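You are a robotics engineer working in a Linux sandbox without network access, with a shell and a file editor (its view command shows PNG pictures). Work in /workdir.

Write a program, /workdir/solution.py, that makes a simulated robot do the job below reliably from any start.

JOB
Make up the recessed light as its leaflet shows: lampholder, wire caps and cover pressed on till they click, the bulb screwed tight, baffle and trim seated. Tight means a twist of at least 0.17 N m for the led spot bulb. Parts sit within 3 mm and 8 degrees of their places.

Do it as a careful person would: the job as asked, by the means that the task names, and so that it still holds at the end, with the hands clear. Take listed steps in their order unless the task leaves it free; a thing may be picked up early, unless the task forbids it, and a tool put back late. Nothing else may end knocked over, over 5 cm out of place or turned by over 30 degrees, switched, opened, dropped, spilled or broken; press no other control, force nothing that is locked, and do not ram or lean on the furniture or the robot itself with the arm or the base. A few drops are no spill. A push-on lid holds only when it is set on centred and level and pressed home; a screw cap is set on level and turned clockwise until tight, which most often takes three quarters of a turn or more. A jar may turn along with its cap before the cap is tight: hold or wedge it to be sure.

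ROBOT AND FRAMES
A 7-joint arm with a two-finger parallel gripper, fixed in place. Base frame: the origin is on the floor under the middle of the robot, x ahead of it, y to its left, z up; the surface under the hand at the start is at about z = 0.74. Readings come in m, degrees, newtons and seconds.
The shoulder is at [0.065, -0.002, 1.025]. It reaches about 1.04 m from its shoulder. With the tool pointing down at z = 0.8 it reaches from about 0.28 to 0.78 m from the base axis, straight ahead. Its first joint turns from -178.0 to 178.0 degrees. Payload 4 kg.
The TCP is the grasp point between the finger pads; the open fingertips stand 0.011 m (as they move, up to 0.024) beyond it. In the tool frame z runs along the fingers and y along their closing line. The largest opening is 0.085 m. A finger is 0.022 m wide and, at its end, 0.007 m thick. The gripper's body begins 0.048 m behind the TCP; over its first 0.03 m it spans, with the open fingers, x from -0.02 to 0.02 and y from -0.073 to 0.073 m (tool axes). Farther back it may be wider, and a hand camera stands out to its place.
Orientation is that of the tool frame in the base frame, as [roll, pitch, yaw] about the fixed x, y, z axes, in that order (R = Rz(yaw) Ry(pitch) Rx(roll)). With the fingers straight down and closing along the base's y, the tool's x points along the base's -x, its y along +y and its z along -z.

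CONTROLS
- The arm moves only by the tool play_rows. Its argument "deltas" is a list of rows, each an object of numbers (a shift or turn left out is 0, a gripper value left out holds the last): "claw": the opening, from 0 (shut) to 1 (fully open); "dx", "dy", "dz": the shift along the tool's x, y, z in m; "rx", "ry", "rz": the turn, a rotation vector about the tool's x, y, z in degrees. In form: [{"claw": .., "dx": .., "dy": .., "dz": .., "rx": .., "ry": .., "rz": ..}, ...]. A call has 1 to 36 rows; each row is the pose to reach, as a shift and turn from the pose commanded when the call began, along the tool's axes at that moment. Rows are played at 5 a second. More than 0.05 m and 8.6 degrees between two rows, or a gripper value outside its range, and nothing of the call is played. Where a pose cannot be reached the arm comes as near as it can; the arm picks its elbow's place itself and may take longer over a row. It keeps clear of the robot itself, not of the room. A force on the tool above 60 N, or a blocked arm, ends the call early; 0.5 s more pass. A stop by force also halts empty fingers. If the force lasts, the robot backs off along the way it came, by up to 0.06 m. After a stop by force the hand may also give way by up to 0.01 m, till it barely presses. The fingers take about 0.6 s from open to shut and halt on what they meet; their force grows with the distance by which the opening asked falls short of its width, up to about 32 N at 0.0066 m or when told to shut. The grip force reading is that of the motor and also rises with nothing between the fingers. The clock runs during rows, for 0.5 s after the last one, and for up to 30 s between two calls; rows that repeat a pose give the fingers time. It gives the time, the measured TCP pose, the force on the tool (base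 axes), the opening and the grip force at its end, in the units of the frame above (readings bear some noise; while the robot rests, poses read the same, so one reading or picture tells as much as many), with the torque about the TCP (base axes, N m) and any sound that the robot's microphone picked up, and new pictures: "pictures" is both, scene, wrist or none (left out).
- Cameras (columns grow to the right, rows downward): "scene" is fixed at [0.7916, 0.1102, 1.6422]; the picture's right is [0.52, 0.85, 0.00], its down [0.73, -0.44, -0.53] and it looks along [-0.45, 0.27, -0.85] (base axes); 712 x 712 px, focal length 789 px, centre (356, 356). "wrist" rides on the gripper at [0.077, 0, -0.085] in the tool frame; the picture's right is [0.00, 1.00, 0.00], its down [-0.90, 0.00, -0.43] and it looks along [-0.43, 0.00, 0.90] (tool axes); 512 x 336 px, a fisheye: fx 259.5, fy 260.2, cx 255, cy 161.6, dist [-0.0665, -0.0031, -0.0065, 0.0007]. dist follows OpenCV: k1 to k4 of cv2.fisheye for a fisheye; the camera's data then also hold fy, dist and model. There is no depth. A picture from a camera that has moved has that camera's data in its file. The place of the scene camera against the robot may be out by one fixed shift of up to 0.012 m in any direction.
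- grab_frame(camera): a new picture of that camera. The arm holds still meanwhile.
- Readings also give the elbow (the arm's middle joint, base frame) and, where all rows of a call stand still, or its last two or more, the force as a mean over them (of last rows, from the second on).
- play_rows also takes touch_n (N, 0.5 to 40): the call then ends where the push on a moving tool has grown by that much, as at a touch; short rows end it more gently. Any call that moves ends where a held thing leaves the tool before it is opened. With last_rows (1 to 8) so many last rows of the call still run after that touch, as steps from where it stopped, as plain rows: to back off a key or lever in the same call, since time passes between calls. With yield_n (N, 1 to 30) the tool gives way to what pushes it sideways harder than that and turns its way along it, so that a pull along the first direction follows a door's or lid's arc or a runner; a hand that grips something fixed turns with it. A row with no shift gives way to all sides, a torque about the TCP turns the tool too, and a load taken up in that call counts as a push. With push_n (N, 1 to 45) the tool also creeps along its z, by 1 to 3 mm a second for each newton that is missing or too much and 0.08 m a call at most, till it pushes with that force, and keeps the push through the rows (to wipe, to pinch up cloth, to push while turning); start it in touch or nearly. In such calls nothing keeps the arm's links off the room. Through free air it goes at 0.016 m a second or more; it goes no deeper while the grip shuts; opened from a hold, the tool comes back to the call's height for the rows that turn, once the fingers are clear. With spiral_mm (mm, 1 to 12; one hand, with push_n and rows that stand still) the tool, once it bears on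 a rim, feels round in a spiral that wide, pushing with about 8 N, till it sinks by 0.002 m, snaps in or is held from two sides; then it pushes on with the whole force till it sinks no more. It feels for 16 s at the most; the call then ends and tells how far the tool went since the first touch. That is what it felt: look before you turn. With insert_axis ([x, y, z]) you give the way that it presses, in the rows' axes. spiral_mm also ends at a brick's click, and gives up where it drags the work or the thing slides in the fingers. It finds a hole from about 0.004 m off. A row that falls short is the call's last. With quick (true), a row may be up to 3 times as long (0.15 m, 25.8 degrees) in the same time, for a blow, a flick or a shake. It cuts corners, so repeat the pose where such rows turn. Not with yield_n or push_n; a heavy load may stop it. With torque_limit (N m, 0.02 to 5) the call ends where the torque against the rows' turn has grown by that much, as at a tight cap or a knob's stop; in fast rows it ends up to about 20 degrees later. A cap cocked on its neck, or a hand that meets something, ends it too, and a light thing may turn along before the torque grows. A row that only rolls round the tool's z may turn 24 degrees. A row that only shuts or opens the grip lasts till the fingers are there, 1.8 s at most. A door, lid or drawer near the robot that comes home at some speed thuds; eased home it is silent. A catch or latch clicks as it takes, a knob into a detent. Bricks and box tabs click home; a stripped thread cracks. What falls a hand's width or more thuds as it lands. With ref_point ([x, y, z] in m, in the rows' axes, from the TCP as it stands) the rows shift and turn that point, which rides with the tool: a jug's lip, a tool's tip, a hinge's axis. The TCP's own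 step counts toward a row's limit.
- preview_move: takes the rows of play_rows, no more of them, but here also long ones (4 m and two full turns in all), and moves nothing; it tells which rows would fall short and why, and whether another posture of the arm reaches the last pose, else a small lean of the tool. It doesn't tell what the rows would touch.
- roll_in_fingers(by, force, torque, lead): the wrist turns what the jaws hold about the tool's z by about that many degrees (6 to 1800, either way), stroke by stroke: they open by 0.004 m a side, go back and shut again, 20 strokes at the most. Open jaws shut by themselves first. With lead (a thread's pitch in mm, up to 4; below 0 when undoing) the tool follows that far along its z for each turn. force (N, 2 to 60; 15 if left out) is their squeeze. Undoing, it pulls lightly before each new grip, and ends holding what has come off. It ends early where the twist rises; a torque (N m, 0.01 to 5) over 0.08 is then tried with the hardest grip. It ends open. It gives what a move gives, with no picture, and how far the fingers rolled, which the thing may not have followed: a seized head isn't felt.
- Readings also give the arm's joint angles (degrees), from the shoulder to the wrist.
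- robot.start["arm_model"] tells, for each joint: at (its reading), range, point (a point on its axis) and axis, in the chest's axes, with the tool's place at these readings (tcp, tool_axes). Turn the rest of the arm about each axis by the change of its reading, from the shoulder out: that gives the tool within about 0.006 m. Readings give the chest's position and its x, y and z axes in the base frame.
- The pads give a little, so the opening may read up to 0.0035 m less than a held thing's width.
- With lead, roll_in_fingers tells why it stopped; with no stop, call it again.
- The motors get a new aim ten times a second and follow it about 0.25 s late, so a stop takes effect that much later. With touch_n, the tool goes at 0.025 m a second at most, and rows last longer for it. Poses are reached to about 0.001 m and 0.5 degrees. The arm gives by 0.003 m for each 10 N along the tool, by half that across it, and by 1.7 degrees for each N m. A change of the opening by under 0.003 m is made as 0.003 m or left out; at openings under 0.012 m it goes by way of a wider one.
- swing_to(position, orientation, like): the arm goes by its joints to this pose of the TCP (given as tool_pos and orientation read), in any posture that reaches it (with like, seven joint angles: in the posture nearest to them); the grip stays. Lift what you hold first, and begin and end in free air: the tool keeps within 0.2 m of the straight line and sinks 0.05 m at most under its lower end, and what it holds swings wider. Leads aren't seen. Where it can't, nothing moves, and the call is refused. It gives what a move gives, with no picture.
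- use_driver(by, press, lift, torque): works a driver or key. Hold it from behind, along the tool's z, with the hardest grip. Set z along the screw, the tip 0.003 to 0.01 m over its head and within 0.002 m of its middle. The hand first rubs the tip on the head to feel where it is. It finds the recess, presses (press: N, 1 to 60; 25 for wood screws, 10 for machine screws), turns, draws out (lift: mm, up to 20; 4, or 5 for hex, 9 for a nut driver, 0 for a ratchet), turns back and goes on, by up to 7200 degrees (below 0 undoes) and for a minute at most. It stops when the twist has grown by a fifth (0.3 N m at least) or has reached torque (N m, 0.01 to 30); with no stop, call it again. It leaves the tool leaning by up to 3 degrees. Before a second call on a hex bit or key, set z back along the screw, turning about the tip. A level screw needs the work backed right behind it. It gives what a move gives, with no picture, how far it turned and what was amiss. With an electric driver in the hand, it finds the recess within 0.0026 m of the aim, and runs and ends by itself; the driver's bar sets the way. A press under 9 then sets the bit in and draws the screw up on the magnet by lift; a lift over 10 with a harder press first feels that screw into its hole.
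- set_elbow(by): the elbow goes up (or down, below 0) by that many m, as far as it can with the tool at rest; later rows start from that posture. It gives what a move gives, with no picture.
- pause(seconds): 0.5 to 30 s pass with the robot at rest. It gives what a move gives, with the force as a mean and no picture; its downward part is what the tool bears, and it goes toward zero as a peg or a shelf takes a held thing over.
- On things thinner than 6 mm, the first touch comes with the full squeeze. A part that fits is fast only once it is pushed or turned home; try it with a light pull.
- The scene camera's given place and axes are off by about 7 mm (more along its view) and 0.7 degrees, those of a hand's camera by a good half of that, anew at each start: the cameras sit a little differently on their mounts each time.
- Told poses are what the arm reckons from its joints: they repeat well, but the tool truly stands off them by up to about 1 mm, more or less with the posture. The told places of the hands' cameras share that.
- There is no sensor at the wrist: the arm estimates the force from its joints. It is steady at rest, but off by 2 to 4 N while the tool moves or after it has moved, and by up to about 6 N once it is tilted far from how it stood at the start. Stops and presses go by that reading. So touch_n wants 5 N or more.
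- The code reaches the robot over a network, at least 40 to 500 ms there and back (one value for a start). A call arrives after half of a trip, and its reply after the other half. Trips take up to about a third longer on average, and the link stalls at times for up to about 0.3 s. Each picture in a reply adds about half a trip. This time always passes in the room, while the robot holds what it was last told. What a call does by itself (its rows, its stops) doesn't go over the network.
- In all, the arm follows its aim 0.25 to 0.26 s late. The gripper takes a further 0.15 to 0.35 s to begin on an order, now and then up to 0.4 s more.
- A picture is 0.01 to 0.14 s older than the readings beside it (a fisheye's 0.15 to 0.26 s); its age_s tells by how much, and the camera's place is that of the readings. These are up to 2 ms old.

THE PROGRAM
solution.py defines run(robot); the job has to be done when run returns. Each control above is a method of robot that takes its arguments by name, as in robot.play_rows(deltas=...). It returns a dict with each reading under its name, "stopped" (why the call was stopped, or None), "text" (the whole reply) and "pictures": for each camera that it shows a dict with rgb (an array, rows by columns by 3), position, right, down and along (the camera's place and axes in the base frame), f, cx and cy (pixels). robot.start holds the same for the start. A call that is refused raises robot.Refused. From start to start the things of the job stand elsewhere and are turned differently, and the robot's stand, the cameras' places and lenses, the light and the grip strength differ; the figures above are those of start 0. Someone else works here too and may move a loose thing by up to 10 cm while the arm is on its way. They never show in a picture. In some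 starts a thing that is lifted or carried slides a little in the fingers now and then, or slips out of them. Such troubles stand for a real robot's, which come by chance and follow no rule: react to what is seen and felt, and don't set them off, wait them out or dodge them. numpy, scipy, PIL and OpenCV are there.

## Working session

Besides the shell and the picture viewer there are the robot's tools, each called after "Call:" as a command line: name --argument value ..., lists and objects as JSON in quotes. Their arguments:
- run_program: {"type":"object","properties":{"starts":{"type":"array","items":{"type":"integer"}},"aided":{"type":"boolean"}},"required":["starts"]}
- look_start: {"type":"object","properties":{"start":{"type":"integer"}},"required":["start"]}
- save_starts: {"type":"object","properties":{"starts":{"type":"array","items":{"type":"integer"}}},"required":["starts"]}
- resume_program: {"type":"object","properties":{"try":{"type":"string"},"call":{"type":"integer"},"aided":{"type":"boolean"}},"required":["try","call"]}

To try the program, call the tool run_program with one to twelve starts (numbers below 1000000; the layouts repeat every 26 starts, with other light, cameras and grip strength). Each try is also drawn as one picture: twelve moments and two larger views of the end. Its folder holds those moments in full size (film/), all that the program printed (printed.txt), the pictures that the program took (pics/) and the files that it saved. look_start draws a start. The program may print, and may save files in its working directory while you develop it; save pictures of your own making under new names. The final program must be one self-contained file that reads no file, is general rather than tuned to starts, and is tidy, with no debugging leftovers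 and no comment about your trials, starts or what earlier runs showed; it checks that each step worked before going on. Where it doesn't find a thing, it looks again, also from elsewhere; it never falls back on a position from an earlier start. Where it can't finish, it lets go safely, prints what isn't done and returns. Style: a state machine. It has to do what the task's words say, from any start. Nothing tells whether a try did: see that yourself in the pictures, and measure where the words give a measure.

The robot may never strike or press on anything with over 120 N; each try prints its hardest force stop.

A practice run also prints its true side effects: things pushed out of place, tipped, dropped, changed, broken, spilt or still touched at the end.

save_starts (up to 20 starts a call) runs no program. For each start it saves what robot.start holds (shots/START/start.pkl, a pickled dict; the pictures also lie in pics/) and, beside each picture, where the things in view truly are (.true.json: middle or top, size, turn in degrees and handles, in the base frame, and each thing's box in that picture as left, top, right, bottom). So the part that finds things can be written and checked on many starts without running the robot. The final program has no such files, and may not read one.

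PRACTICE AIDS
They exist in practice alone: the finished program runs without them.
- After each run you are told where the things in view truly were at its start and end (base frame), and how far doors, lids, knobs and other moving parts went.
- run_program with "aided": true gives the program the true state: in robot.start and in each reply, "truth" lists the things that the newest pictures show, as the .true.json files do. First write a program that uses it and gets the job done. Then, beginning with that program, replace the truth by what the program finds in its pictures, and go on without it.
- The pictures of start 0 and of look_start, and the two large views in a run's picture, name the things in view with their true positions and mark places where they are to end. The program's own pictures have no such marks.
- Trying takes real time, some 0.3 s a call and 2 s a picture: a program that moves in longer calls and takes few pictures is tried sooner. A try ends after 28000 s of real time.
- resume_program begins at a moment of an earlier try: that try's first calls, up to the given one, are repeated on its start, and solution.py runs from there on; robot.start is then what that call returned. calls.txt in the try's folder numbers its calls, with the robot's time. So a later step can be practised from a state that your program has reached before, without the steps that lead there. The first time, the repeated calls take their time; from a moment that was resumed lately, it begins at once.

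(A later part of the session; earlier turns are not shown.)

View /tmp/e1.png

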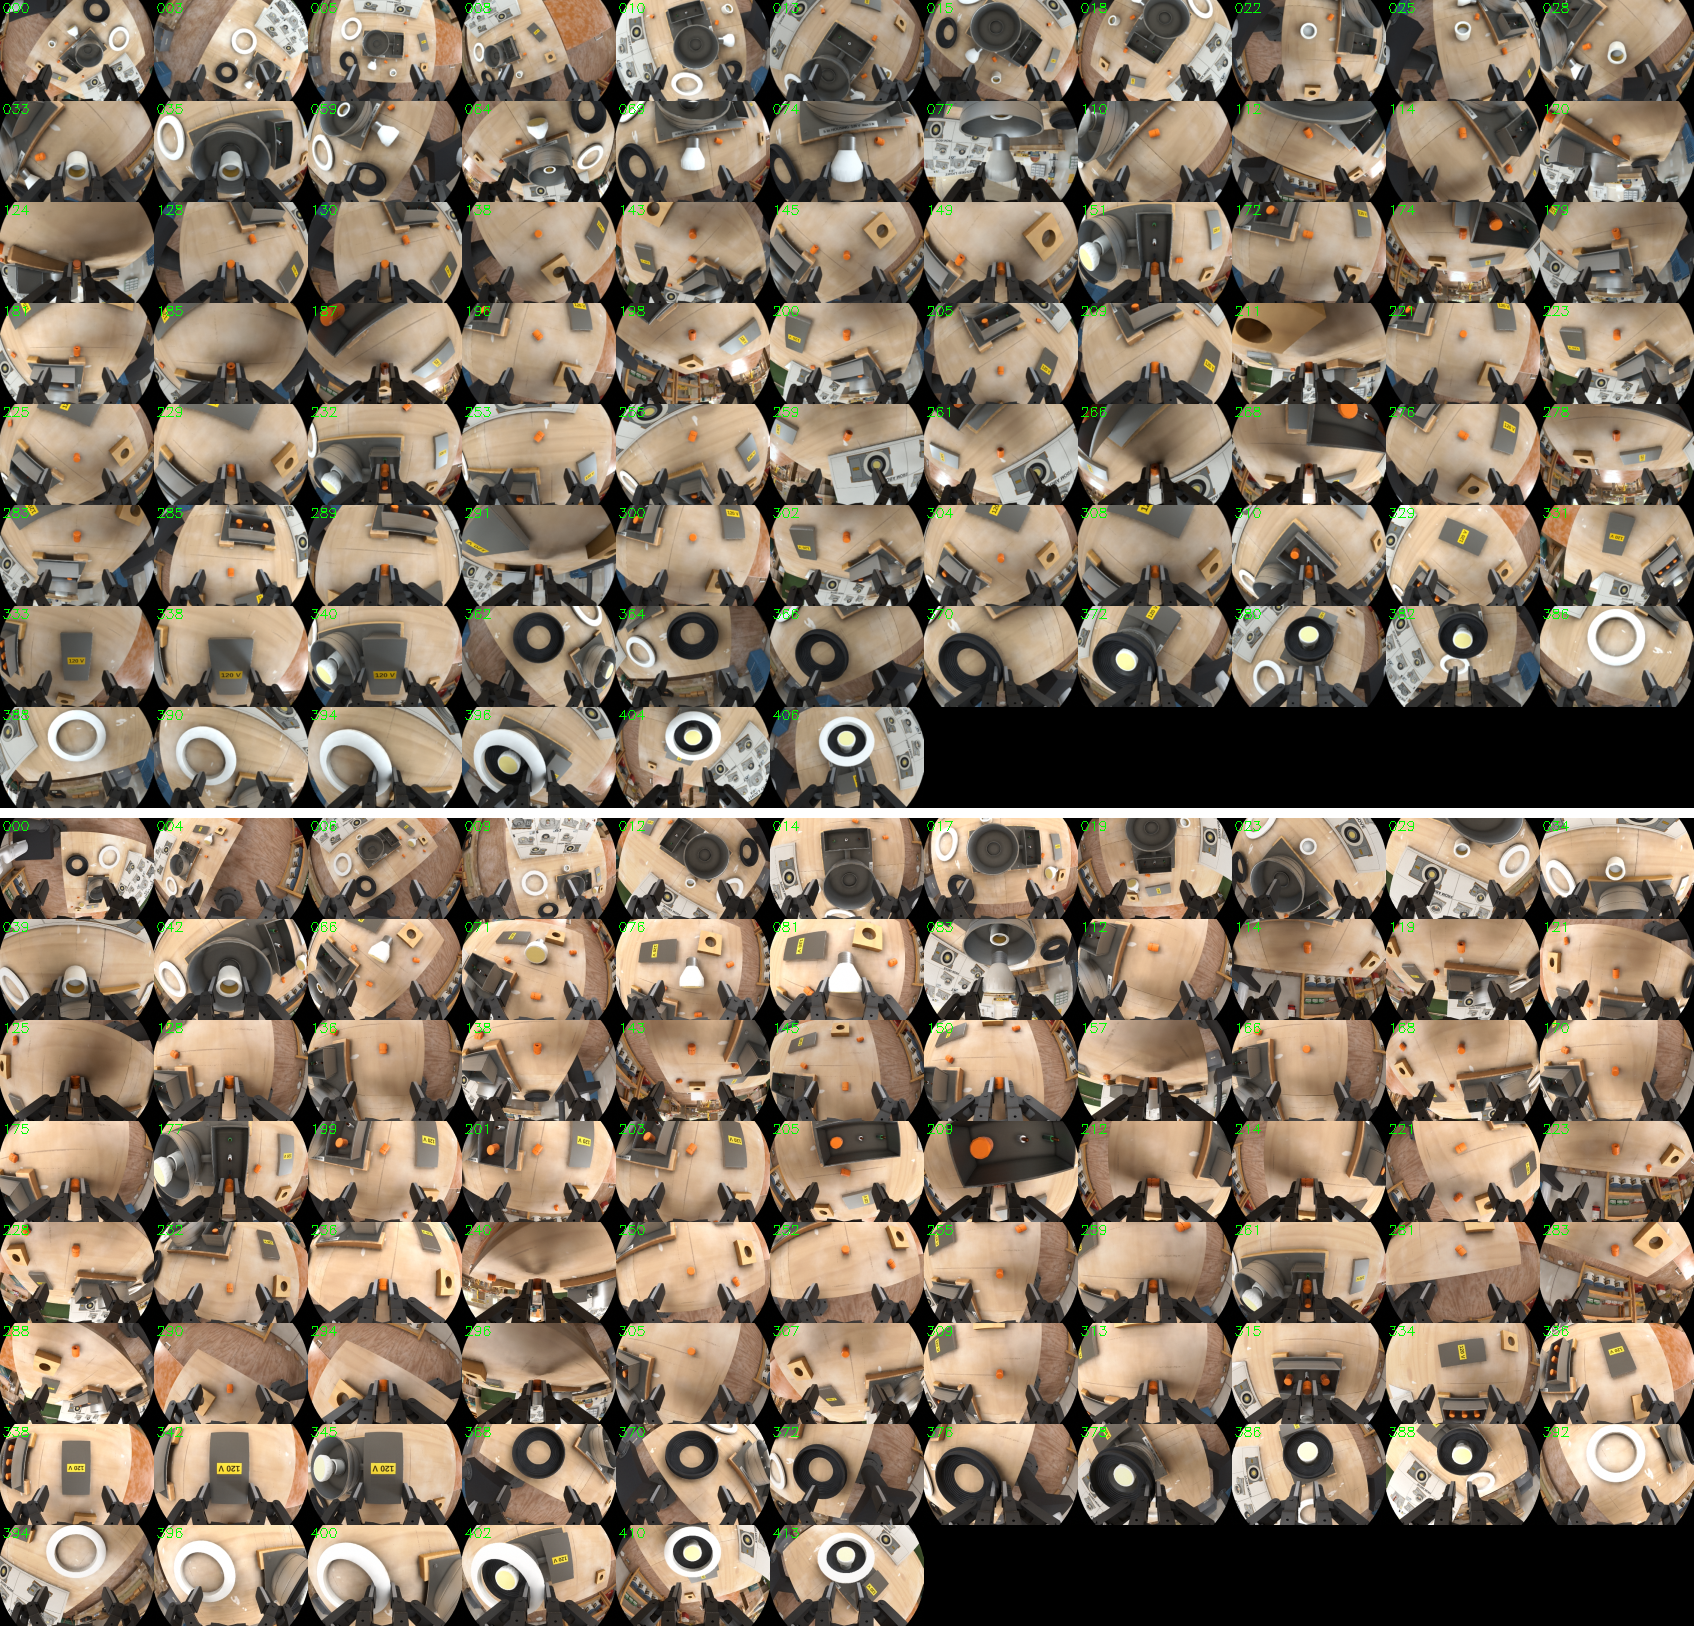

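View /tmp/e2.png

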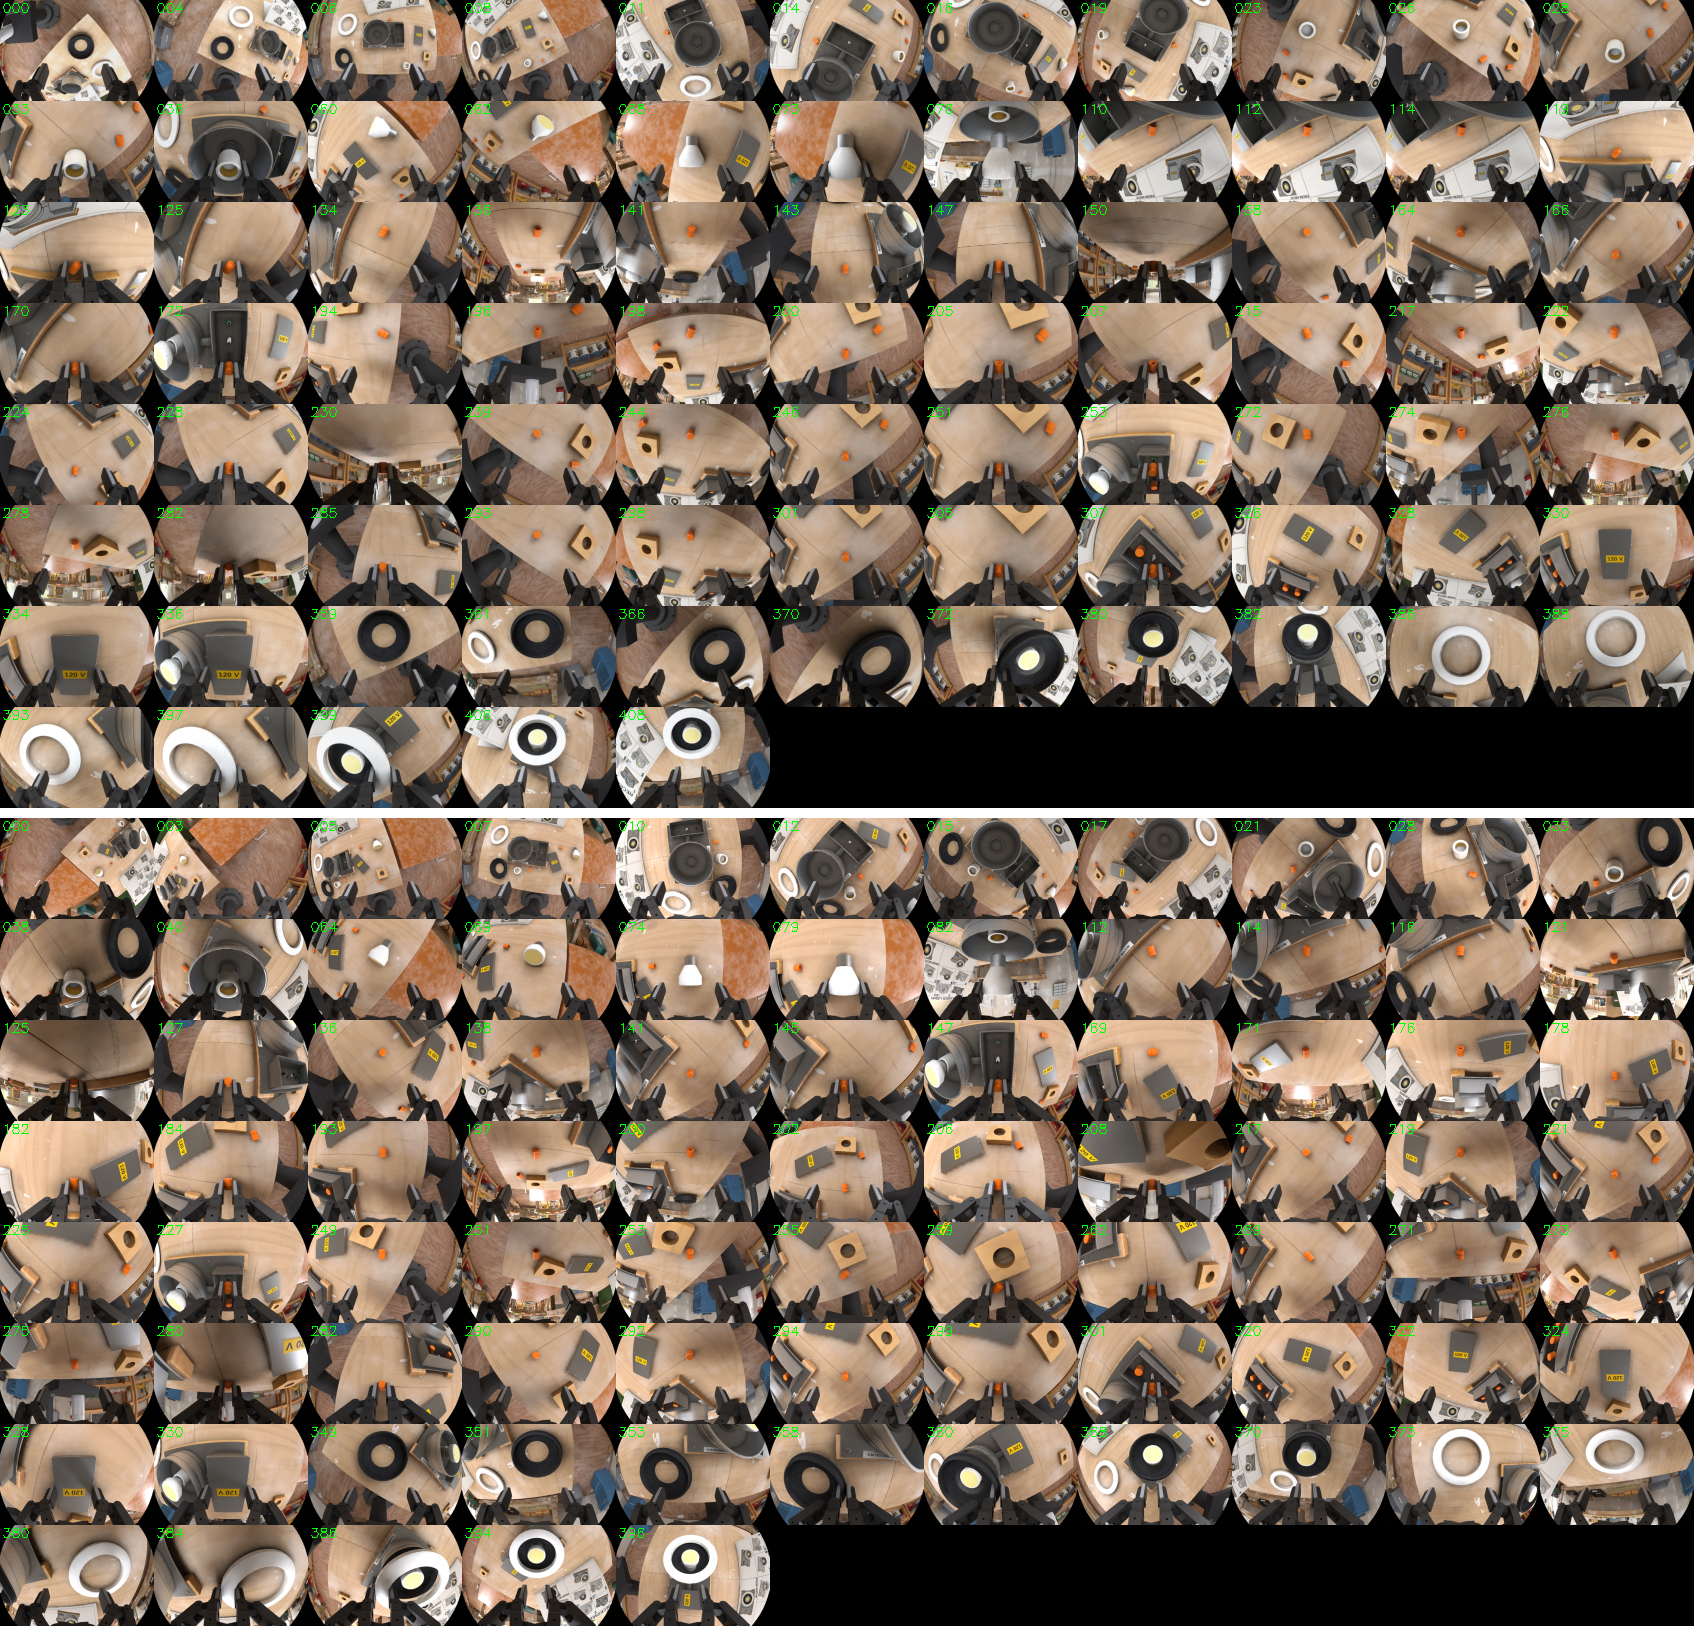

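View /tmp/m2006.png

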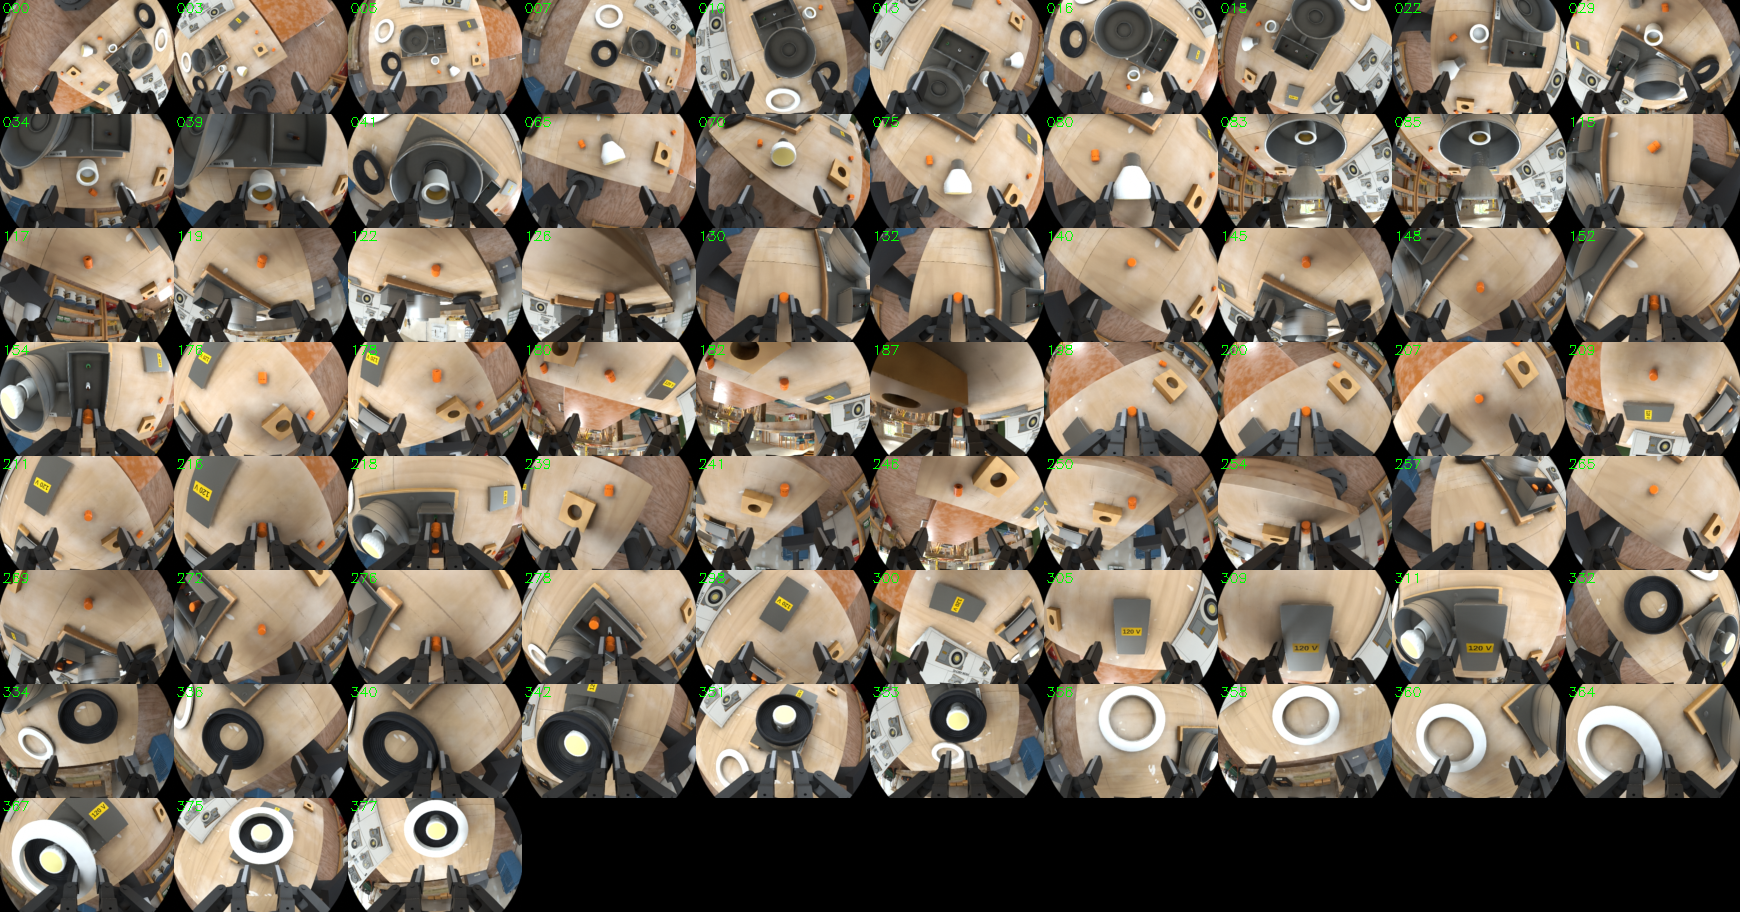

